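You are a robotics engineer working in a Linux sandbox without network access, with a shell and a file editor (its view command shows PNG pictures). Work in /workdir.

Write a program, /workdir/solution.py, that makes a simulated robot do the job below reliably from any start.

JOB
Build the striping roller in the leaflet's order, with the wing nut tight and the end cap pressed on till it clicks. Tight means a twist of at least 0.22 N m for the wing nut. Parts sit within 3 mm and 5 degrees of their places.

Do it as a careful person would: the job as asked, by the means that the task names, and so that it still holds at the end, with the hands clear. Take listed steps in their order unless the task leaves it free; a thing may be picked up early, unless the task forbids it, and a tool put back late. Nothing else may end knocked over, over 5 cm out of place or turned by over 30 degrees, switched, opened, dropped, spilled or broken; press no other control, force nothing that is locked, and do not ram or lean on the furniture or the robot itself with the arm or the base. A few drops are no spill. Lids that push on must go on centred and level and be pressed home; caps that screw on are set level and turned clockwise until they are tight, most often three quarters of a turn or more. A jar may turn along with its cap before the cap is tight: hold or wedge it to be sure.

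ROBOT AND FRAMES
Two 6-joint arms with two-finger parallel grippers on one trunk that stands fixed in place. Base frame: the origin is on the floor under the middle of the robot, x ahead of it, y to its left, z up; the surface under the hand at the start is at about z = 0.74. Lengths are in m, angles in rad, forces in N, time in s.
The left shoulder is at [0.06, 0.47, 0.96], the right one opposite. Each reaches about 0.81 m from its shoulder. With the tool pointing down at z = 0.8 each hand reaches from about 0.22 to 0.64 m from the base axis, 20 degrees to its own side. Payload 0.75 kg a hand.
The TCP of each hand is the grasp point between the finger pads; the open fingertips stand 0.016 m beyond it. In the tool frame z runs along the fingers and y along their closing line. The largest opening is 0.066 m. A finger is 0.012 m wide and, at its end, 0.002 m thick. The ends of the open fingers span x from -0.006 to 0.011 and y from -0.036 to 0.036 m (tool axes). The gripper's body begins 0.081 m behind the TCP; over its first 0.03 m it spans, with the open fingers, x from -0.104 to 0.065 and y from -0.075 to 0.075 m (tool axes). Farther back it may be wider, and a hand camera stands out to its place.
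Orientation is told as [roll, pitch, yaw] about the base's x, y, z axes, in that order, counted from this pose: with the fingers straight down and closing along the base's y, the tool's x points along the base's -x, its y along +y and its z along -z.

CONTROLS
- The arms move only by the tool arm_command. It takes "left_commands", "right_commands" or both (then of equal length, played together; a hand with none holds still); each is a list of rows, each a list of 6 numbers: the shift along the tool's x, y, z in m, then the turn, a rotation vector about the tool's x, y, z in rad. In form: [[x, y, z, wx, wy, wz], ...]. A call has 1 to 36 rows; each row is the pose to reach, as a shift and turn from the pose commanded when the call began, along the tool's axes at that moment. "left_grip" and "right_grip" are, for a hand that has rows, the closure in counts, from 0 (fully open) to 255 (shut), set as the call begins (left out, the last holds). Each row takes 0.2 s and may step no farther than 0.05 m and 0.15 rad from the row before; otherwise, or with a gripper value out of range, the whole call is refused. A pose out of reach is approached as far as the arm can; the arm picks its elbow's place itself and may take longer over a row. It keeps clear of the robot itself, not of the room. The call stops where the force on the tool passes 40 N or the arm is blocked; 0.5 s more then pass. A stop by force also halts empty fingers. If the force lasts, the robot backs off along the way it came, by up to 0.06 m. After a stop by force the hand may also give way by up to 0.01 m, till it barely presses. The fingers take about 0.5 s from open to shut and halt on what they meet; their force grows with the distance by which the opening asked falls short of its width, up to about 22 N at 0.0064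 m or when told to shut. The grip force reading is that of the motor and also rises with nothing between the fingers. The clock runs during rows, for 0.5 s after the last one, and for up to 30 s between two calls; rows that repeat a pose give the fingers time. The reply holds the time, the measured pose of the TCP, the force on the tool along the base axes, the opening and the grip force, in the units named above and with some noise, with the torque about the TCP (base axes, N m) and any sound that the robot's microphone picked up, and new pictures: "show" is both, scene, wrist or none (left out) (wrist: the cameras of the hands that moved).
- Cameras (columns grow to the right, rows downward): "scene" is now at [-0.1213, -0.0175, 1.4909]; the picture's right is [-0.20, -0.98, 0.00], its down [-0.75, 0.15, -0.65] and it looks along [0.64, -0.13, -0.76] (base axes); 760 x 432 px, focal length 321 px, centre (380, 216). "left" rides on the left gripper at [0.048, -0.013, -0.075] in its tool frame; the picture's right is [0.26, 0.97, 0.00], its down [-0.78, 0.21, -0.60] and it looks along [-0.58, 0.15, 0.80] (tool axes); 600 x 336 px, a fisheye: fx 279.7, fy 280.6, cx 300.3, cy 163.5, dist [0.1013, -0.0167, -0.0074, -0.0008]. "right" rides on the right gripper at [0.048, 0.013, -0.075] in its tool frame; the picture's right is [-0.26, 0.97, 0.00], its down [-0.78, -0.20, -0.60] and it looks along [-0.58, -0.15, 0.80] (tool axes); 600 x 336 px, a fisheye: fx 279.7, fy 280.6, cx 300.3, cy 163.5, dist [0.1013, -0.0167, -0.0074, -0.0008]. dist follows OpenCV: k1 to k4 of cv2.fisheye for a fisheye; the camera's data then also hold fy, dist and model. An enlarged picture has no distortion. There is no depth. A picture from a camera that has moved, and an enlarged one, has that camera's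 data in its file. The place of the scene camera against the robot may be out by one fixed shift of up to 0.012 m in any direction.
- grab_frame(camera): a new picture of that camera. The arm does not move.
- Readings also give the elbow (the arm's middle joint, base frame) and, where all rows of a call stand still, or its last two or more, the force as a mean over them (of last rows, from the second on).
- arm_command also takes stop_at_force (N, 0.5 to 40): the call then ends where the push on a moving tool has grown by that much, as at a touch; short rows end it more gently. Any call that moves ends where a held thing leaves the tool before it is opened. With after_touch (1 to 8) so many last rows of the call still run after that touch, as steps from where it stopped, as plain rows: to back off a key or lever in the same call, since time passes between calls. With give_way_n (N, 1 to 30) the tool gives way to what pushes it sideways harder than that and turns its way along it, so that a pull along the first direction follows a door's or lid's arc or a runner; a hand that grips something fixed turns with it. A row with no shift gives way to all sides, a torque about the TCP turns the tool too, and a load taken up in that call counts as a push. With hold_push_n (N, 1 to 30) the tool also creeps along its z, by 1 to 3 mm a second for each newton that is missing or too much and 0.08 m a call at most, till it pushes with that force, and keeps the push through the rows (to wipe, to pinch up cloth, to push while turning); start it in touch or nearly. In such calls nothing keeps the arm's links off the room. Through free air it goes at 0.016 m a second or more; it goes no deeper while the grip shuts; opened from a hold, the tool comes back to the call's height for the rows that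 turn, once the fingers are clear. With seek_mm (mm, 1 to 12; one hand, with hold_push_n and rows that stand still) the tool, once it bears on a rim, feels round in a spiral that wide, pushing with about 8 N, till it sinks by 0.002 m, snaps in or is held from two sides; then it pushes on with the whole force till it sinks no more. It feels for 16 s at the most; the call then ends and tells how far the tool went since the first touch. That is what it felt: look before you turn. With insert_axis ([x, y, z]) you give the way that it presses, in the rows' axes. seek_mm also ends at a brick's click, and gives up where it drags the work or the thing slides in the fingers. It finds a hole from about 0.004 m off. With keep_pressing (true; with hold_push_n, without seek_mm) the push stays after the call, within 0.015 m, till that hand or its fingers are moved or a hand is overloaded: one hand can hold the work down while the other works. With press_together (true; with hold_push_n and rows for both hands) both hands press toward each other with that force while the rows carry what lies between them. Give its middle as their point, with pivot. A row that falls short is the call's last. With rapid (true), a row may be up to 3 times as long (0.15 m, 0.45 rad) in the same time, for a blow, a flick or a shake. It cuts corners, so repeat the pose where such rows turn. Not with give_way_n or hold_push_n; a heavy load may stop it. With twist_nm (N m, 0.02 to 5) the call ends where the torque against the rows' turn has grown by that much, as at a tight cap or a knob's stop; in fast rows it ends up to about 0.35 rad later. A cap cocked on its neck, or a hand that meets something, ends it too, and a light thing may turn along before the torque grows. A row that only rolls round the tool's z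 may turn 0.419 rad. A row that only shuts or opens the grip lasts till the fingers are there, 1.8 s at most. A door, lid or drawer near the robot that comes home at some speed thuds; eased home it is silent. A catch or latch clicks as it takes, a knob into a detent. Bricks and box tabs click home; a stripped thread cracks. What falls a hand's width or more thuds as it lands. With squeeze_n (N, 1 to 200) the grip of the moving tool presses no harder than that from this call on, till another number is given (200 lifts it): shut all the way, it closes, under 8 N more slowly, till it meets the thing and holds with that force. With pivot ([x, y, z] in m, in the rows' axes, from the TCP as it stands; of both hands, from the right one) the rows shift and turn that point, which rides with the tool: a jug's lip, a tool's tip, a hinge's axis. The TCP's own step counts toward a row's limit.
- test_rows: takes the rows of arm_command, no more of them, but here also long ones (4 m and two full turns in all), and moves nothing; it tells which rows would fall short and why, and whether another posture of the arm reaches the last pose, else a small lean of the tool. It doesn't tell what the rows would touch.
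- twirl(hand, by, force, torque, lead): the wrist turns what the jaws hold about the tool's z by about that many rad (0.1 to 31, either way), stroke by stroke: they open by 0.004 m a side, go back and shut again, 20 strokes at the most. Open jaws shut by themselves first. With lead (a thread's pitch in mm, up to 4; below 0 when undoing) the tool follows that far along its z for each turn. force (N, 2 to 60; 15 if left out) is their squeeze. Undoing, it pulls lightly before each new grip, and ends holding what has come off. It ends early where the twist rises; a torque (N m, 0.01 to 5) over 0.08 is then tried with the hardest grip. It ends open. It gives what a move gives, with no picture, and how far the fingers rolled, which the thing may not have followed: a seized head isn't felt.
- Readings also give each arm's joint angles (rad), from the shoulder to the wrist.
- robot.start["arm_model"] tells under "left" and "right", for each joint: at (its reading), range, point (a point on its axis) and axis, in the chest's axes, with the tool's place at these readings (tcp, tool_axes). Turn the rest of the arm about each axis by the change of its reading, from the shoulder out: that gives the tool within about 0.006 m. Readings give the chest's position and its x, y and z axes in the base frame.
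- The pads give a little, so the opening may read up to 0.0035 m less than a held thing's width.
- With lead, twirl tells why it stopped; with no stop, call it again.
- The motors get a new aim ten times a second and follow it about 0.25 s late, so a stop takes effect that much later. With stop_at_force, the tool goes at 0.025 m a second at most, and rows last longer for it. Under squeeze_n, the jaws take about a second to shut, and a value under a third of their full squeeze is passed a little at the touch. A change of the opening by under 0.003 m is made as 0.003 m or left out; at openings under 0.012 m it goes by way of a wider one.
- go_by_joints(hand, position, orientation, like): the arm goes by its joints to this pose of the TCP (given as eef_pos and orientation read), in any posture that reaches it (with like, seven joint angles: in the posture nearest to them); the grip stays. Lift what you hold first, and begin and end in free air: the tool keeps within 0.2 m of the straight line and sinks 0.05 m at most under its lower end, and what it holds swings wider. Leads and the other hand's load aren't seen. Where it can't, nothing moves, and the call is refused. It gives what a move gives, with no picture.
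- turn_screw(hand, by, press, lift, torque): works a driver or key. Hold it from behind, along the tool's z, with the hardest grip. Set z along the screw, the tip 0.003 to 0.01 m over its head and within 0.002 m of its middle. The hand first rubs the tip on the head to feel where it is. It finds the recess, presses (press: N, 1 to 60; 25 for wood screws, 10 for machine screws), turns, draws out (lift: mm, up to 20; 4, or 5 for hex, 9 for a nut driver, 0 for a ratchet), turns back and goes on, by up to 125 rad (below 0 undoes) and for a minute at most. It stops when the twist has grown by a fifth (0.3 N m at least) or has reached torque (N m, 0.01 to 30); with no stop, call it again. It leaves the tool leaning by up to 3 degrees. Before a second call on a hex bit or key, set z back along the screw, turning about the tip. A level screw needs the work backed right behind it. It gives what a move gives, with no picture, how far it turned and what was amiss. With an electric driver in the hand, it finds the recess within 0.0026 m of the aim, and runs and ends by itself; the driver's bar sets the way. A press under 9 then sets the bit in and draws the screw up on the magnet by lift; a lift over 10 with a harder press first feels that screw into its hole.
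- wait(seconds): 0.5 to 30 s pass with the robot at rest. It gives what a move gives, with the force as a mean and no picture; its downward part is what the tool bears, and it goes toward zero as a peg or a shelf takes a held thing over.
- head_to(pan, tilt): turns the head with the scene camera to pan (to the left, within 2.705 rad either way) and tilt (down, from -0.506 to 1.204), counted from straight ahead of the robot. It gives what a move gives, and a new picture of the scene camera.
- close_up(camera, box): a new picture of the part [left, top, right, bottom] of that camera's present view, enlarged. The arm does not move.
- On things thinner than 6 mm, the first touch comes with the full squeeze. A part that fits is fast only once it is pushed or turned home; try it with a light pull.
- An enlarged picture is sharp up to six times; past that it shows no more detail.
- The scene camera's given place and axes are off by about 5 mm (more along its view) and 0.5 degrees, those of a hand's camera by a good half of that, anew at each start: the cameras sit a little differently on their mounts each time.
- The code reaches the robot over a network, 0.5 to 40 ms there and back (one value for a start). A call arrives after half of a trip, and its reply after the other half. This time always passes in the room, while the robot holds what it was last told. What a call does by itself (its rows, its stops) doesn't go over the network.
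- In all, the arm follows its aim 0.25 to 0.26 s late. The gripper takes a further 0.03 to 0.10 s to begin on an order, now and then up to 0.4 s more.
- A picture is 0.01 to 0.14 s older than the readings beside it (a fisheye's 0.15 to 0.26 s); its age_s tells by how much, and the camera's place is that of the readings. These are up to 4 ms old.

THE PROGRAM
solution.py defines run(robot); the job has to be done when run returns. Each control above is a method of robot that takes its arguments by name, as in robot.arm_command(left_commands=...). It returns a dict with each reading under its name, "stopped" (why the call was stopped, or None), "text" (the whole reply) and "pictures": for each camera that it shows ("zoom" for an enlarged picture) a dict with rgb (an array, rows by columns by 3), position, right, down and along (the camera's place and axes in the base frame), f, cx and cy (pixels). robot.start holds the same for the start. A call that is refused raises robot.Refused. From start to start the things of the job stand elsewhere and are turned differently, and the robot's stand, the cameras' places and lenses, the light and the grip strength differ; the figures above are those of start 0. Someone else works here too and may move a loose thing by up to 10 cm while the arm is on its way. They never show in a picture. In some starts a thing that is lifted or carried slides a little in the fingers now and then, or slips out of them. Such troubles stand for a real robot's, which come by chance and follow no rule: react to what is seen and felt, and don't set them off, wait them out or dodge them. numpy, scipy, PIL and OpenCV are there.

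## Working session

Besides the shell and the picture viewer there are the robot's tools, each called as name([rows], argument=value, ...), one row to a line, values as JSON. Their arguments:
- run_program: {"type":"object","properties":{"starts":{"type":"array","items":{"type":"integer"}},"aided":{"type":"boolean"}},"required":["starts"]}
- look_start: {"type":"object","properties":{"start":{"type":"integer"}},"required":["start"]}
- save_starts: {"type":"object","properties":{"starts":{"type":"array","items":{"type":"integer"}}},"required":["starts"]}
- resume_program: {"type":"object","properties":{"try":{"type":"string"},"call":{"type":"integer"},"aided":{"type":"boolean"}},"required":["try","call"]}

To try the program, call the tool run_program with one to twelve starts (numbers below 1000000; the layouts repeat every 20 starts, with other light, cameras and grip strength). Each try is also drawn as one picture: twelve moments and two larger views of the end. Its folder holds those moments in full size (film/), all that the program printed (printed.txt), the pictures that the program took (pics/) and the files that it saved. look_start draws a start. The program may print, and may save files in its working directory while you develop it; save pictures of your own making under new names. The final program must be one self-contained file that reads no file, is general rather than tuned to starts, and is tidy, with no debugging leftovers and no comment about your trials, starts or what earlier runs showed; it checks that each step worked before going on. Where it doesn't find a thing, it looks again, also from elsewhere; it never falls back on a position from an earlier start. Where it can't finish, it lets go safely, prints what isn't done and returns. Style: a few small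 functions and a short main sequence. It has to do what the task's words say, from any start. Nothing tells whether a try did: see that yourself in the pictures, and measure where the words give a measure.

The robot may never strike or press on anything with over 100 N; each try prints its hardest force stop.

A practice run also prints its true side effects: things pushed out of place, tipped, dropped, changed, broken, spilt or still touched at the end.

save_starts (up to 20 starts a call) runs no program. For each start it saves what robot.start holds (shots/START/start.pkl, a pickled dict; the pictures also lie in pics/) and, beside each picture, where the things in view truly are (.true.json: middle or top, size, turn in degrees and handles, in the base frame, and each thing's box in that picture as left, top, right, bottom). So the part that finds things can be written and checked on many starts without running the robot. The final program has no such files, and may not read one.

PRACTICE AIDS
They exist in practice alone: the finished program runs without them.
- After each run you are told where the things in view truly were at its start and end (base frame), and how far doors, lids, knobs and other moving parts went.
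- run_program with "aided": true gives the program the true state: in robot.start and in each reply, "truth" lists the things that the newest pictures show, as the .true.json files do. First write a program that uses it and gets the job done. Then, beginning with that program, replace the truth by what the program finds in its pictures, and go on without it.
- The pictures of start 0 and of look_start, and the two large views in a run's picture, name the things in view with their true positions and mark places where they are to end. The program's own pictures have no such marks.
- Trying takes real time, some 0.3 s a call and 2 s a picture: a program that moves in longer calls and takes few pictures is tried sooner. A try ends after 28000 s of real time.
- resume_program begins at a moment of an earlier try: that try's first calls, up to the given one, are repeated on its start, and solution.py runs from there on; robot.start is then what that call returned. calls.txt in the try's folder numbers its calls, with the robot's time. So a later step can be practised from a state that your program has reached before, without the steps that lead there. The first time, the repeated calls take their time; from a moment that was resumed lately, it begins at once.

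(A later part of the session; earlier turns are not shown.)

```bash
cd /workdir; cat src/c_scene.py src/d_arm.py
```

```text
# ------------------------------------------------------------------------------ the scene camera

CELL = 0.002  # size of a pixel in the plan of the table
PLAN = np.dstack(np.meshgrid(np.arange(0.05, 0.95, CELL), np.arange(-0.6, 0.6, CELL), indexing="ij"))
TINT = np.float32([[0.33, 0.33, 0.33], [2.0, -2.0, 0], [0, 1.6, -1.6]]).T  # makes hue count more than shade
HEAD_POSES = [(0.0, 0.8), (0.0, 1.05), (0.35, 0.85), (-0.35, 0.85)]  # pan and tilt in rad
Thing = namedtuple("Thing", "name at radius height score")


def plan_of(view):
    """The picture laid onto the board's plane, the colours of its ground, and where the board is."""
    pixels = view.pixel(np.dstack([PLAN, np.full(PLAN.shape[:2], BOARD_Z)]))
    plan, shown = view.sample(view.sharp, pixels), view.shows(pixels)
    ground = cv2.medianBlur(np.uint8(100 * (plan - 3.3)), 51) / np.float32(100) + np.float32(3.305)
    wood = cv2.blur((2 * ground[..., 0] - ground[..., 2]) * shown, (61, 61))
    seed = np.unravel_index(wood.argmax(), wood.shape)
    alike = np.uint8(shown & (np.linalg.norm((ground - ground[seed]) @ TINT, axis=2) < 0.33))
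    regions = cv2.connectedComponents(cv2.erode(alike, np.ones((7, 7))))[1]
    board = cv2.fillConvexPoly(0 * alike, cv2.convexHull(cv2.findNonZero(np.uint8(regions == regions[seed]))), 1)
    return np.where(shown[..., None], plan, ground) @ TINT, ground @ TINT, board > 0


def slant_at(view, at):
    """How far the plan shifts a point here for each metre of its height."""
    return (at[:2] - view.eye[:2]) / (view.eye[2] - BOARD_Z)


def sprite(strokes):
    """A small plan painted with round strokes (from, to, radius, colour), and the area that counts."""
    half = int(max(np.abs([a, b]).max() + radius for a, b, radius, _ in strokes) / CELL) + 4
    grid = np.dstack(np.mgrid[-half:half + 1, -half:half + 1]) * CELL
    image, area = np.zeros((*grid.shape[:2], 3)), np.zeros(grid.shape[:2])
    for a, b, radius, colour in strokes:
        depth = radius - distance_to(grid, a, b)
        image += np.clip(0.5 + depth / CELL, 0, 1)[..., None] * (colour @ TINT - image)
        area = np.maximum(area, depth > -0.007)
    return cv2.GaussianBlur(np.float32(image), (0, 0), 0.6), np.float32(area)


def best_match(plan, cell, sprites):
    """How well (0 to 1), where near this cell and by which sprite the plan is matched best."""
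    found = []
    for index, (image, area) in enumerate(sprites):
        size = len(image) + 20
        patch = cv2.getRectSubPix(plan, (size, size), (float(cell[1]), float(cell[0])))
        overlap, own = cv2.matchTemplate(patch, image, cv2.TM_CCORR), (image ** 2).sum()
        there = cv2.matchTemplate((patch ** 2).sum(axis=2), area, cv2.TM_CCORR)
        gain = np.clip(overlap / own, 0.7, 1.4)
        _, score, _, (j, i) = cv2.minMaxLoc(2 * gain * overlap / (there + gain ** 2 * own))
        found.append((score, PLAN[tuple(cell)] + CELL * np.array([i - 10, j - 10]), index))
    return max(found, key=lambda match: match[0])


def part_sprites(name, slant):
    """How the part may look in the plan, about its middle."""
    part = PARTS[name]
    top = part.height / 2 * slant
    colour, shine = np.array(part.colour), 0.25 * (name == "wing nut")
    strokes = [(-top, top, part.radius, colour - 0.25), (top, top, part.radius, colour + shine)]
    if name.endswith("ring"):
        strokes.append((top, top, 0.0114, WHITE))
    if name != "end cap":
        strokes.append((top, top, 0.0042, HOLE))
    if name != "wing nut":
        return [sprite(strokes)]
    wings = [0.017 * np.array([np.cos(a), np.sin(a)]) for a in np.radians(np.arange(0, 180, 20))]
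    return [sprite([(top - w, top + w, 0.004, colour)] + strokes) for w in wings]


def find_parts(view, frame, names):
    """What may be loose parts on the board. A place can have several names; all but the best count less."""
    plan, ground, board = plan_of(view)
    plan -= ground
    for piece in frame:
        shade = piece.at[:2], piece.at[:2] + piece.height * slant_at(view, piece.at)
        board &= distance_to(PLAN, *shade) > piece.radius + 0.012
    unusual = cv2.GaussianBlur(np.linalg.norm(plan, axis=2), (0, 0), 5)
    things = []
    for cell in np.argwhere(board & (unusual > 0.08) & (unusual == cv2.dilate(unusual, np.ones((7, 7))))):
        slant = slant_at(view, PLAN[tuple(cell)])
        for name in sorted(set(names)):
            part = PARTS[name]
            score, at, _ = best_match(plan, cell, part_sprites(name, slant))
            things.append(Thing(name, np.r_[at - part.height / 2 * slant, BOARD_Z], part.radius, part.height, score))
    rivals = [max(other.score for other in things if overlap(thing, other)) for thing in things]
    things = [thing._replace(score=thing.score - 0.2 * (thing.score < best)) for thing, best in zip(things, rivals)]
    return [thing for thing in things if thing.score > 0.2]


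def overlap(one, other):
    return np.linalg.norm(one.at - other.at) < max(one.radius, other.radius) + 0.012


def find_frame(view):
    """The frame as a row of upright pieces, the axle first; empty if it is not seen."""
    plan, _, board = plan_of(view)
    plan -= np.median(plan[board], axis=0)
    near = cv2.dilate(np.uint8(board), np.ones((41, 41)))
    green = cv2.GaussianBlur(np.exp(-((plan - GREEN @ TINT) ** 2).sum(axis=2) / 0.2), (0, 0), 12) * near
    ways = [np.array([np.cos(a), np.sin(a)]) for a in np.radians(np.arange(0, 180, 5))]
    score, at, way = best_match(plan, np.unravel_index(green.argmax(), green.shape),
                                [sprite([(-0.05 * w, 0.05 * w, 0.016, GREEN)]) for w in ways])
    handle = np.r_[at - HANDLE_HEIGHT * slant_at(view, at), BOARD_Z + AXLE_HEIGHT]
    around = np.array([(x, y, 0) for x in range(-20, 21) for y in range(-20, 21)]) / 1000
    ends = np.vstack([handle + np.r_[side * HANDLE_TO_AXLE * ways[way], 0] + around for side in (-1, 1)])
    axle = view.search(Turned(4, (-1000 * AXLE_LENGTH, 0)), ends, [np.eye(3)], keep=1)[0]
    if score < 0.4 or axle.score < 0.4:
        return []
    foot, toward = axle.at - AXLE_HEIGHT * UP, unit(handle - axle.at)
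    return [Thing("axle", foot, 0.025, AXLE_HEIGHT, axle.score)] + [
        Thing("handle", foot + d * toward, 0.03, HANDLE_HEIGHT + 0.02, score) for d in np.arange(0.03, 0.19, 0.025)]


# ------------------------------------------------------------------------------------------ arms

DOWN = np.diag([-1.0, 1.0, -1.0])  # the tool's axes at zero roll, pitch and yaw
JOINTS = [0, 1, 3, 4, 5, 6]  # the readings that belong to real joints
SIDEWAYS = [0, 3, 5]  # the joints that take the tool out of the arm's upright plane
SOFTNESS = np.array([2.7, 2.7, 2.7, 8, 8, 8]) / 1000  # rad per N m
OPEN, SHUT = 0, 255


def aim(azimuth, tilt, roll=0):
    """Tool axes for fingers that lean outward along azimuth."""
    return turn(np.radians(azimuth) * UP) @ turn([0, -np.radians(tilt), 0]) @ DOWN @ turn(np.radians(roll) * UP)


class Linkage:
    """The geometry of one arm. Joint angles q are in rad."""

    def __init__(self, start, side):
        model, chest = start["arm_model"][side], np.array(start["chest position"])
        self.rest, self.points, self.axes = (np.array(model[key])[JOINTS] for key in ("at", "point", "axis"))
        self.points, self.axes = self.points + chest, unit(self.axes)
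        self.tcp = model["tcp"] + chest
        self.tool = Rotation.from_matrix(np.transpose(model["tool_axes"])).as_matrix()

    def forward(self, q):
        """The tool's place and axes, then the joints' places and axes."""
        rotation, shift, points, axes = np.eye(3), np.zeros(3), [], []
        for point, axis, step in zip(self.points, self.axes, turn(self.axes * (q - self.rest)[:, None])):
            points.append(rotation @ point + shift)
            axes.append(rotation @ axis)
            shift, rotation = shift + rotation @ (point - step @ point), rotation @ step
        return rotation @ self.tcp + shift, rotation @ self.tool, np.array(points), np.array(axes)

    def jacobian(self, q):
        at, _, points, axes = self.forward(q)
        return np.vstack([np.cross(axes, at - points).T, axes.T])

    def inverse(self, at, axes, q, upright=True):
        """The joint angles near q for this pose; upright keeps the forearm from rolling."""
        free = np.array([1, 1, 1, not upright, 1, 1])
        q, weights = q * free, np.repeat([1, 0.2], 3)
        for _ in range(60):
            here, facing = self.forward(q)[:2]
            error = weights * np.r_[at - here, rotvec(axes @ facing.T)]
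            slopes = weights[:, None] * self.jacobian(q) * free
            step = np.linalg.solve(slopes.T @ slopes + 1e-7 * np.eye(6), slopes.T @ error)
            q = q + step / max(1, np.abs(step).max() / 0.3)
            if np.abs(step).max() < 1e-5:
                break
        if np.abs(error).max() > 0.001 or q[2] < 0.25:
            raise Hitch("a place is out of reach")
        return q

    def order_for(self, q, lag):
        """What to command so that the soft joints come to rest at q; lag is the sign of their last move."""
        tcp, _, points, axes = self.forward(q)
        shoulder, elbow, wrist = points[[1, 2, 4]]
        masses = [(0.79, 0.3 * shoulder + 0.7 * elbow), (0.74, (elbow + wrist) / 2), (0.115, wrist),
                  (0.65, (wrist + tcp) / 2)]
        upper, lower = (sum(np.cross(at - points[j], -9.81 * kg * UP) @ axes[j] for kg, at in masses[j - 1:])
                        for j in (1, 2))
        sag = np.array([0, 4 + 2.17 * upper, 2.6 * lower, 0, 1.5, 0])
        friction = np.array([2 + 0.2 * upper, 3.5 + 1.65 * upper, 2.2 * lower, 0, 2.5, 0])
        return q + (friction * lag - sag) / 1000


class Arm:
    """Moves one arm so that its readings end up where they are wanted."""

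    def __init__(self, robot, side):
        self.robot, self.side, self.linkage = robot, side, Linkage(robot.start, side)
        self.shoulder = self.linkage.points[1]
        self.read(robot.start)
        self.goal, self.sent = self.at, (self.at, self.axes)
        self.order, self.lag, self.tilt, self.roll = self.q, np.zeros(6), 0, 0
        self.clicked = False

    def read(self, reply):
        self.at, self.width = np.array(reply[self.side + "_eef_pos"]), reply[self.side + "_gripper_width"]
        self.axes = Rotation.from_euler("xyz", reply[self.side + "_orientation"]).as_matrix() @ DOWN
        self.torque = np.array(reply[self.side + "_wrist_torque"])
        q = np.array(reply[self.side + "_joint angles"])[JOINTS]
        slopes = self.linkage.jacobian(q)[:3]
        error = self.at - self.linkage.forward(q)[0]
        self.q = q + np.linalg.solve(slopes.T @ slopes + 1e-3 * np.eye(6), slopes.T @ error)

    def call(self, control, **arguments):
        try:
            reply = getattr(self.robot, control)(**arguments)
        except self.robot.Refused as refusal:
            raise Hitch(f"a move was refused ({refusal})") from None
        self.read(reply)
        self.clicked |= bool(re.search("heard:.*(click|snap)", reply["text"]))
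        if reply["stopped"] or "out of reach" in reply["text"]:
            self.sent = self.at, self.axes
            raise Stop(reply["stopped"] or "a move fell short")

    def distance(self, at):
        return np.hypot(*(at - self.shoulder)[:2])

    def outward(self, at):
        return unit((at - self.shoulder) * [1, 1, 0])

    def azimuth(self, at):
        return heading(at - self.shoulder)

    def solve(self, at, tilt, roll, q):
        """Joint angles for this pose. The tilt gives a little where the wrist would be straight and lock."""
        q = self.linkage.inverse(at, aim(self.azimuth(at), tilt, roll), q)
        give = np.copysign(max(0, 1.2 - abs(np.degrees(q[4]))), q[4])
        return self.linkage.inverse(at, aim(self.azimuth(at), tilt - give, roll), q)

    def send(self, poses, grip=None, **options):
        """Commands these poses in rows of a lawful length."""
        rows = [self.sent]
        for at, axes in poses:
            before, facing = rows[-1]
            spin = rotvec(facing.T @ axes)
            count = int(max(np.linalg.norm(at - before) / 0.048, np.linalg.norm(spin) / 0.145)) + 1
            rows += [(before + t * (at - before), facing @ turn(t * spin)) for t in np.arange(1, count + 1) / count]
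        if grip is not None:
            options[self.side + "_grip"] = grip
        for first in range(1, len(rows), 36):
            (before, facing), batch = self.sent, rows[first:first + 36]
            options[self.side + "_commands"] = [np.r_[(at - before) @ facing, rotvec(facing.T @ axes)].tolist()
                                                for at, axes in batch]
            self.call("arm_command", **options)
            self.sent = batch[-1]

    def play(self, path, planar=False, pause=0, **options):
        """Goes through these joint angles after a pause of some rows; planar allows no move sideways."""
        q, lag, orders = self.q, self.lag, []
        for goal in path:
            before, lag = lag, np.clip(lag + (goal - q) / 0.0007, -1, 1)
            if not orders and np.abs(lag - before)[1:3].max() > 0.5:
                orders.append(self.linkage.order_for(q, lag))
            q = goal
            orders.append(self.linkage.order_for(q, lag))
        orders = np.array(orders + orders[-1:])
        if planar:
            orders[:, SIDEWAYS], lag[0] = self.order[SIDEWAYS], self.lag[0]
        self.order, self.lag = orders[-1], lag
        self.send([self.sent] * pause + [self.linkage.forward(order)[:2] for order in orders], **options)

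    def line(self, at, tilt=None, roll=None, step=0.03, **options):
        """Goes straight to this place and eases in."""
        start = np.r_[self.at, self.tilt, self.roll]
        end = np.r_[at, self.tilt if tilt is None else tilt, self.roll if roll is None else roll]
        length = np.linalg.norm(at - self.at)
        count = int(max(length / step, np.abs(end - start)[3:].max() / 6)) + 1
        rows = [*range(1, count), *([count - 0.4, count - 0.1] if length / count > 0.004 else []), count]
        path = [self.q]
        for row in rows:
            pose = start + (end - start) * row / count
            path.append(self.solve(pose[:3], *pose[3:], path[-1]))
        self.goal, self.tilt, self.roll = end[:3], *end[3:]
        self.play(path[1:], **options)

    def nudge(self, shift, **options):
        self.line(self.goal + shift, **options)

    def jump(self, q):
        """Goes to these joint angles, whatever was commanded before."""
        self.lag = np.sign(q - self.q)
        self.order, like = self.linkage.order_for(q, self.lag), np.zeros(7)
        like[JOINTS] = self.order
        at, axes = self.linkage.forward(self.order)[:2]
        angles = Rotation.from_matrix(axes @ DOWN).as_euler("xyz")
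        self.call("go_by_joints", hand=self.side, position=at.tolist(), orientation=angles.tolist(), like=like.tolist())
        self.goal, self.sent = self.at, (at, axes)

    def jump_to(self, at, tilt=TILT):
        swing = np.radians(self.azimuth(at)) * self.linkage.axes[0, 2]
        self.jump(self.solve(at, tilt, 0, np.array([swing, 0.4, 1.5, 0, 0.6, 0])))
        self.goal, self.tilt, self.roll = at, tilt, 0

    def settle(self, at):
        """Comes to within a millimetre of this place: first from above in the arm's plane, then sideways."""
        out, self.goal = self.outward(at), at
        for attempt in range(8):
            error = at - self.at
            if abs(error @ out) < 0.0007 and abs(error[2]) < 0.002:
                break
            self.goal = self.goal + 0.4 * (attempt > 0) * (error @ out * out + error[2] * UP)
            self.play([self.solve(self.goal + h * UP, self.tilt, self.roll, self.q) for h in (0.004, 0.002, 0.0006, 0)],
                      planar=True)
        for _ in range(12):
            error = np.radians(self.azimuth(at) - self.azimuth(self.at)) * self.linkage.axes[0, 2]
            if abs(error) * self.distance(at) < 0.0005:
                break
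            way = np.sign(error)
            order = self.order[0] + way * max(0.6 * abs(error), 0.0006) + (way - self.lag[0]) * 0.0012
            self.order[0], self.lag[0] = np.clip(order, *(self.q[0] + error + np.array([-0.015, 0.015]))), way
            self.send([self.linkage.forward(self.order)[:2]])

    def push(self, force):
        """Leads the soft joints beyond their last order, so that the tool presses with about this force."""
        order = self.order + SOFTNESS * (force @ self.linkage.jacobian(self.q)[:3])
        before, (at, axes) = self.sent[0], self.linkage.forward(order)[:2]
        self.send([(before + t * (at - before), axes) for t in (0.33, 0.67, 1, 1)])

    def grip(self, closure):
        self.send([self.sent] * 4, grip=closure)
```

```bash
cd /workdir; cat src/e_hand.py src/f_fetch.py
```

```text
# ----------------------------------------------------------------------------------------- hands

class Hand(Arm):
    """An arm with its camera. All places are as this arm's own readings and pictures give them."""

    def __init__(self, robot, side):
        super().__init__(robot, side)
        self.camera = robot.start["pictures"][side]
        self.mount = (self.camera["position"] - self.at) @ self.axes
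        self.lens = np.array([self.camera[key] for key in ("right", "down", "along")]) @ self.axes
        self.corner = np.array([0.005, 0, 0.016])  # the middle between the fingers' lower corners, in tool axes
        self.home = self.shoulder + [0.36, -0.03 * np.sign(self.shoulder[1]), 0.04]
        self.axle = None  # the fit of the axle's tip
        self.load = None  # the fit of the held part, in tool axes
        self.post = None  # from where it watches the axle
        self.source = None  # where the held part was taken: place, tilt and roll

    @property
    def tip(self):
        return self.at + self.axes @ self.corner

    @property
    def held(self):
        return Fit(self.load.score, self.at + self.axes @ self.load.at, self.axes @ self.load.axes)

    @property
    def threaded(self):
        """Whether the held part is on the axle."""
        x, y, z = (self.held.at - self.axle.at) @ self.axle.axes
        return self.clicked or z < -0.003 and np.hypot(x, y) < min(0.005, -0.6 * z)

    def hold(self, fit):
        self.load = Fit(fit.score, (fit.at - self.at) @ self.axes, self.axes.T @ fit.axes)

    def travel(self, at, tilt=TILT, roll=0, height=CARRY_Z):
        """Goes up to this height, over and down to this place."""
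        attitude = (TILT, 0) if self.load is None else (self.tilt, self.roll)
        if self.at[2] < height - 0.015:
            self.line(np.r_[self.at[:2], height], *attitude, step=0.04)
        if at[2] < height:
            self.line(np.r_[at[:2], height], *attitude, step=0.045)
        self.line(at, tilt, roll, step=0.04)

    def park(self):
        if np.linalg.norm(self.goal - self.home) > 0.001:
            self.travel(self.home)

    def view(self, at, half):
        """An enlarged picture that shows at least half around this place."""
        x, y, z = sight = self.lens @ ((at - self.at) @ self.axes - self.mount)
        camera, size = self.camera, np.array(self.camera["rgb"].shape[1::-1])
        angle = np.arctan2(np.hypot(x, y), z)
        angle *= np.polyval(np.r_[camera["dist"][::-1], 1], angle ** 2)
        middle = np.array([camera["cx"], camera["cy"]]) + camera["f"] * angle * unit(np.array([x, y]))
        reach = np.clip(camera["f"] * half / np.linalg.norm(sight), 50, size[1] / 2)
        middle = np.clip(middle, reach, size - reach)
        box = np.r_[middle - reach, middle + reach].tolist()
        return View(self.robot.close_up(camera=self.side, box=box)["pictures"]["zoom"])

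    def find(self, name, guess, *searches, **options):
        """Looks for a part near this fit, in one search after the other; each has a reach and a lean in rad."""
        part, fits = PARTS[name], []
        for within, lean in searches:
            view = self.view(guess.at + 0.005 * UP, 1.3 * span_of(name) + within + 0.004)
            spins = (0,) if name != "wing nut" else range(-84, 85, 12) if lean > 0.06 else (-12, 0, 12)
            fit = view.locate(part.shape, guess.at, guess.axes, within, leans={-lean, 0, lean}, spins=spins, **options)
            fits.append(fit if within < 0.015 or view.coloured_as(part, fit) else fit._replace(score=0))
            if fits[-1].score > 0.6:
                break
        return max(fits, key=score_of)

    def find_fingers(self):
        """Measures where the open fingers end, against the camera; tells whether they were seen."""
        view = self.view(self.tip, 0.05)
        steps = np.arange(-0.009, 0.0091, 0.001)
        places = self.tip + np.stack(np.meshgrid(steps, steps, steps), axis=-1).reshape(-1, 3) @ self.axes.T
        fit = view.best(FINGERS, places, [self.axes], stiffness=0.3)
        if fit.score > 0.55:
            self.corner = (fit.at - self.at) @ self.axes
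        return fit.score > 0.55

    def in_fingers(self, points):
        """Whether points, in the held part's axes, lie in one of the fingers."""
        x, y, z = np.moveaxis(self.load.at + points @ self.load.axes.T - self.corner, -1, 0)
        y = np.abs(y) - self.width / 2
        return (z < 0.0025) & (x < 0.002 - 0.09 * z) & (x > 0.38 * z - 0.012) & (y > -0.001) & (y < 0.005 - 0.65 * z)

    def attitude(self, direction, wanted):
        """The tilt and roll that turn a direction, which rides with the tool, to the wanted one."""
        spin, out = np.degrees(np.cross(direction, wanted)), self.outward(self.at)
        return self.tilt - spin @ np.cross(UP, out), self.roll + spin @ out / np.sin(np.radians(self.tilt))

    def bring(self, point, target, attitude=None):
        """Brings a point that rides with the tool to the target."""
        tilt, roll = attitude or (self.tilt, self.roll)
        self.line(target - aim(self.azimuth(target), tilt, roll) @ ((point - self.at) @ self.axes), tilt, roll)

    def grips(self, name):
        return -0.004 < self.width - 2 * PARTS[name].radius < 0.002


def first_look(hand, thing, tilt):
    """Hovers over a thing that the scene camera has named, and finds it with the hand's camera."""
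    hand.travel(thing.at + 0.075 * UP - 0.085 * np.sin(np.radians(tilt)) * hand.outward(thing.at), tilt)
    fit = hand.find(thing.name, Fit(0, thing.at, np.eye(3)), (0.028, 0.07), (0.042, 0.07))
    if fit.score < 0.55 or fit.axes[2, 2] < 0.96:
        raise Hitch(f"the {thing.name} was not found")
    return fit


def pick(hand, thing, tilt):
    """Takes a part, low on its sides; returns how far it lay from where the scene camera had it."""
    fit = first_look(hand, thing, tilt)
    shift, lean = np.clip(fit.at - thing.at, -0.022, 0.022), np.radians(tilt)
    if tilt == STEEP and thing.name == "wing nut":
        hand.line(hand.at, tilt, wrap(hand.azimuth(fit.at) - heading(fit.axes[:, 0])), grip=110)
    lift = max(0.003 if tilt == STEEP else 0.0015, thing.height / 2 - 0.005, 0.004 * (thing.name == "end cap"))

    def grasp():
        return fit.at + lift * fit.axes[:, 2] + 0.005 * np.cos(2 * lean) * hand.axes[:, 0]

    for gap, *searches in ((0.035, (0.015, 0), (0.035, 0.05)), (0.014, (0.008, 0), (0.015, 0.05)), (0, (0.008, 0))):
        for _ in range(3):
            level = hand.attitude(hand.axes @ [-np.sin(lean), 0, -np.cos(lean)], fit.axes[:, 2])
            hand.bring(hand.tip, grasp() + gap * fit.axes[:, 2], level if gap and tilt != STEEP else None)
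            before, closer = fit, hand.find(thing.name, fit, *searches)
            if closer.score > 0.55:
                fit = closer
            elif closer.score < (0.42 if gap else 0.3):
                raise Hitch(f"the {thing.name} is no longer seen where it was")
            if np.linalg.norm(fit.at - before.at) < 0.012:
                break
    for _ in range(2):
        if np.abs(grasp() - hand.tip).max() > 0.0012:
            hand.nudge(0.7 * (grasp() - hand.tip))
    hand.grip(SHUT)
    hand.hold(fit._replace(at=fit.at + (hand.tip - fit.at) @ hand.axes[:, 1] * hand.axes[:, 1]))
    hand.source, hand.clicked = (hand.at, hand.tilt, hand.roll), False
    if not hand.grips(thing.name):
        raise Hitch(f"the grip on the {thing.name} is wrong")
    hand.line(hand.at + 0.05 * UP)
    check_load(hand, thing.name)
    return shift


def check_load(hand, name):
    """Looks how the part lies in the fingers."""
    fit = hand.find(name, hand.held, (0.004, 0.05), (0.012, 0.2))
    if fit.score < 0.5 or not hand.grips(name):
        raise Hitch(f"the {name} has slipped")
    hand.hold(fit)


def put(hand, at, tilt, roll, height=CARRY_Z):
    """Lowers the held part until the board bears it, near this place of the TCP, and lets go."""
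    hand.travel(at + 0.02 * UP, tilt, roll, height)
    for _ in range(12):
        hand.nudge(-0.004 * UP)
        if hand.at[2] - hand.goal[2] > 0.004:
            break
    hand.line(hand.at)
    hand.grip(OPEN)
    hand.load = None
    hand.line(hand.at + 0.07 * UP)


def back_off(hand):
    """Rises from wherever the hand is, then draws back, and knows its commanded pose again."""
    back = UP - hand.outward(hand.at)
    for way in 0.035 * UP, 0.02 * back:
        with suppress(Stop):
            hand.send([(hand.sent[0] + share * way, hand.sent[1]) for share in (0.5, 1, 1)])
    at = hand.at + 0.03 * back
    hand.jump_to(np.r_[at[:2], np.clip(at[2], BOARD_Z + 0.1, CARRY_Z + 0.02)], hand.tilt)


def recover(hand):
    """Gets clear after a hitch. What is held goes back, unless it lies on the board or is on the axle."""
    if hand.load is None or hand.width < 0.002 or hand.at[2] < hand.source[0][2] + 0.006 or hand.threaded:
        hand.load = None
        hand.grip(OPEN)
    if np.linalg.norm(hand.at - hand.home) > 0.02:
        back_off(hand)
    if hand.load is not None:
        put(hand, *hand.source)
    hand.park()


# -------------------------------------------------------------------------------- fetching parts

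class Bench:
    """The two hands and what is known of the work."""

    def __init__(self, robot):
        self.robot, self.head = robot, None
        self.left, self.right = self.hands = Hand(robot, "left"), Hand(robot, "right")
        self.frame = []  # its pieces, as the scene camera has them
        self.spots = []  # places that surely lie on the board
        self.todo = list(LEAFLET)
        self.misses = []  # the things, hands and tilts with which taking a part has failed
        self.tips = []  # heights of the axle's tip, as the right hand has measured them
        self.bare = AXLE_LENGTH  # how much of the axle is still free

    def views(self):
        """Pictures of the board with the hands out of the way, from one head pose after the other."""
        for hand in self.hands:
            hand.park()
        height, width = self.robot.start["pictures"]["scene"]["rgb"].shape[:2]
        for pose in HEAD_POSES:
            if pose != self.head:
                self.robot.head_to(pan=pose[0], tilt=pose[1])
                self.head = pose
            box = [0.25 * width, 0.25 * height, 0.75 * width, 0.75 * height]
            yield View(self.robot.close_up(camera="scene", box=box)["pictures"]["zoom"])


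def room(hand, at, obstacles, tilt=TILT):
    """How far the fingers and the gripper stay from the obstacles when they grip here."""
    out, gaps = hand.outward(at), []
    for thing in obstacles:
        ahead, aside, height = (thing.at - at) @ out, abs(np.cross(thing.at - at, out)[2]), thing.height
        gap = np.hypot(ahead, max(0, aside - 0.036)) - 0.008
        if tilt != STEEP and height > 0.02:
            clear = ahead - min(0.045, height - 0.115), -ahead - 0.11 - height, aside - min(0.078, 0.03 + 0.6 * height)
            gap = min(gap, max(clear))
        elif height > 0.08:
            gap = min(gap, np.hypot(ahead, aside) - 0.1)
        gaps.append(gap - thing.radius)
    return min(gaps)


def free_spot(bench, obstacles, steep=None):
    """A clear place on the board at which both hands can grip; the hand given as steep can do so upright, too."""
    def merit(at):
        clear = min(np.linalg.norm(at - thing.at) - thing.radius - 0.025 for thing in obstacles)
        beyond = max(hand.distance(at) - (0.56 if hand is steep else 0.645) for hand in bench.hands)
        gaps = [room(hand, at, obstacles) for hand in bench.hands] + [room(steep, at, obstacles, STEEP) if steep else 1]
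        return min(0.03, clear, *gaps) - 2 * max(0, beyond) - 0.02 * abs(bench.right.distance(at) - 0.58)

    return max(bench.spots, key=merit)


def find_axle(hand, guess, bare):
    """Closes in on the axle's tip over a few stands, each given as how far short of it and over it."""
    stands = [(0.15, 0.02), (0.15, 0.04)] if hand.side == "left" else [(0.14, 0.02), (0.07, 0.02), (0.02, 0.02)]
    fit, within, leans = Fit(0, guess, np.eye(3)), 0.045, np.arange(-0.15, 0.16, 0.03)
    for short, over in stands:
        for aside in (0, 0.01, -0.01, 0.02):
            hand.post = fit.at - short * hand.outward(guess) + (over + aside) * UP
            hand.travel(hand.post, height=0)
            view = hand.view(fit.at - 0.02 * UP, within + 0.025)
            found, sure = view.locate_axle(fit.at, fit.axes, within, leans, min(bare, 0.06))
            if found.score > (0.55 if sure else 0.7 if aside == 0.02 else 1):
                break
        else:
            raise Hitch("the axle was not found")
        fit, within, leans = found, 0.02, (-0.03, 0, 0.03)
    hand.axle = fit
    hand.park()


def prepare(bench):
    """Finds the frame and the board; then each hand finds its own fingers and the axle."""
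    for hand in bench.hands:
        hand.jump_to(hand.home)
    for view in bench.views():
        bench.frame = find_frame(view)
        things = [thing for thing in find_parts(view, bench.frame, LEAFLET) if thing.score > 0.66]
        if bench.frame and len(things) > 5:
            break
    else:
        raise Hitch("the frame and the parts were not found")
    hull = cv2.convexHull(np.float32([thing.at[:2] for thing in things + bench.frame[:1]]))
    bench.spots = [np.r_[at, BOARD_Z] for at in PLAN[::6, ::6].reshape(-1, 2)
                   if cv2.pointPolygonTest(hull, tuple(at), False) >= 0]
    spot = free_spot(bench, things + bench.frame)
    for hand in bench.hands:
        for reach in (0.52, 0.49, 0.55, 0.46):
            hand.travel(spot + (reach - hand.distance(spot)) * hand.outward(spot) + 0.125 * UP, tilt=0)
            if hand.find_fingers():
                break
        else:
            raise Hitch(f"the {hand.side} camera did not find its fingers")
        hand.line(np.r_[hand.at[:2], CARRY_Z], TILT)
        find_axle(hand, bench.frame[0].at + AXLE_HEIGHT * UP, bench.bare)


def awkwardness(hand, thing, tilt, others):
    """Grows with the reach, and jumps at the arm's limit, near the trunk and where the fingers lack room."""
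    reach, gap = hand.distance(thing.at), room(hand, thing.at, others, tilt)
    near_trunk = tilt == TILT and (thing.at - 0.2 * hand.outward(thing.at))[0] < 0.2
    return reach / 2 + 1.5 * (reach > 0.69) + 1.5 * near_trunk + 1.5 * (gap < 0) + 100 * max(0, -gap)


def choose(bench, name, ready):
    """The part of this name that is best to take, the hand and tilt for it, and what else stands on the board."""
    options = []
    for view in bench.views():
        things = find_parts(view, bench.frame, bench.todo)
        for thing in (thing for thing in things if thing.name == name):
            others = [other for other in things if other.score > 0.5 and not overlap(thing, other)] + bench.frame
            misses = [way for miss, way in bench.misses if overlap(thing, miss)]
            doubt = 8 * max(0, 0.72 - thing.score) + 2 * len(misses)
            for hand, tilt in product(bench.hands, REACH):
                detour = (hand is bench.left) + 1.5 * (tilt == STEEP) if ready else 1.5 * (tilt == TILT)
                effort = detour + awkwardness(hand, thing, tilt, others) + 2 * misses.count((hand, tilt))
                if hand.distance(thing.at) < REACH[tilt] and room(hand, thing.at, bench.frame, tilt) > -0.015:
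                    options.append((doubt + effort, doubt, thing, hand, tilt, others))
        if any(option[1] < 1 for option in options):
            break
    if not options:
        raise Hitch(f"no {name} was seen within reach")
    return min(options, key=lambda option: option[0])[2:]


def pass_on(bench, hand, thing, others, shift):
    """Sets the held part down where both hands reach it; from a steep grip, with any wings along the right arm."""
    nut, roll = thing.name == "wing nut", hand.roll
    spot = free_spot(bench, others, hand if nut or hand.tilt == STEEP else None)
    if nut and hand.tilt == STEEP:
        wings = heading(hand.held.axes[:, 0]) + hand.azimuth(spot) - hand.azimuth(hand.at)
        roll = wrap(roll + wings - bench.right.azimuth(spot) - 8)
    low = all(room(hand, at, bench.frame, hand.tilt) > 0.01 for at in np.linspace(thing.at, spot, 12))
    at = spot + shift - aim(hand.azimuth(spot), hand.tilt, roll) @ hand.load.at
    put(hand, at, hand.tilt, roll, at[2] + 0.05 if low else CARRY_Z)


def fetch(bench, name):
    """Gets a part of this name into the right hand; the wing nut is first laid so that its hub can be gripped."""
    ready = name != "wing nut"
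    for _ in range(4):
        thing, hand, tilt, others = choose(bench, name, ready)
        bench.misses.append((thing, (hand, tilt)))
        shift = pick(hand, thing, tilt)
        bench.misses.clear()
        if ready and hand is bench.right and tilt == TILT:
            return
        pass_on(bench, hand, thing, others, shift)
        ready = ready or tilt == STEEP
    raise Hitch(f"the {name} did not get into the right hand's reach")
```

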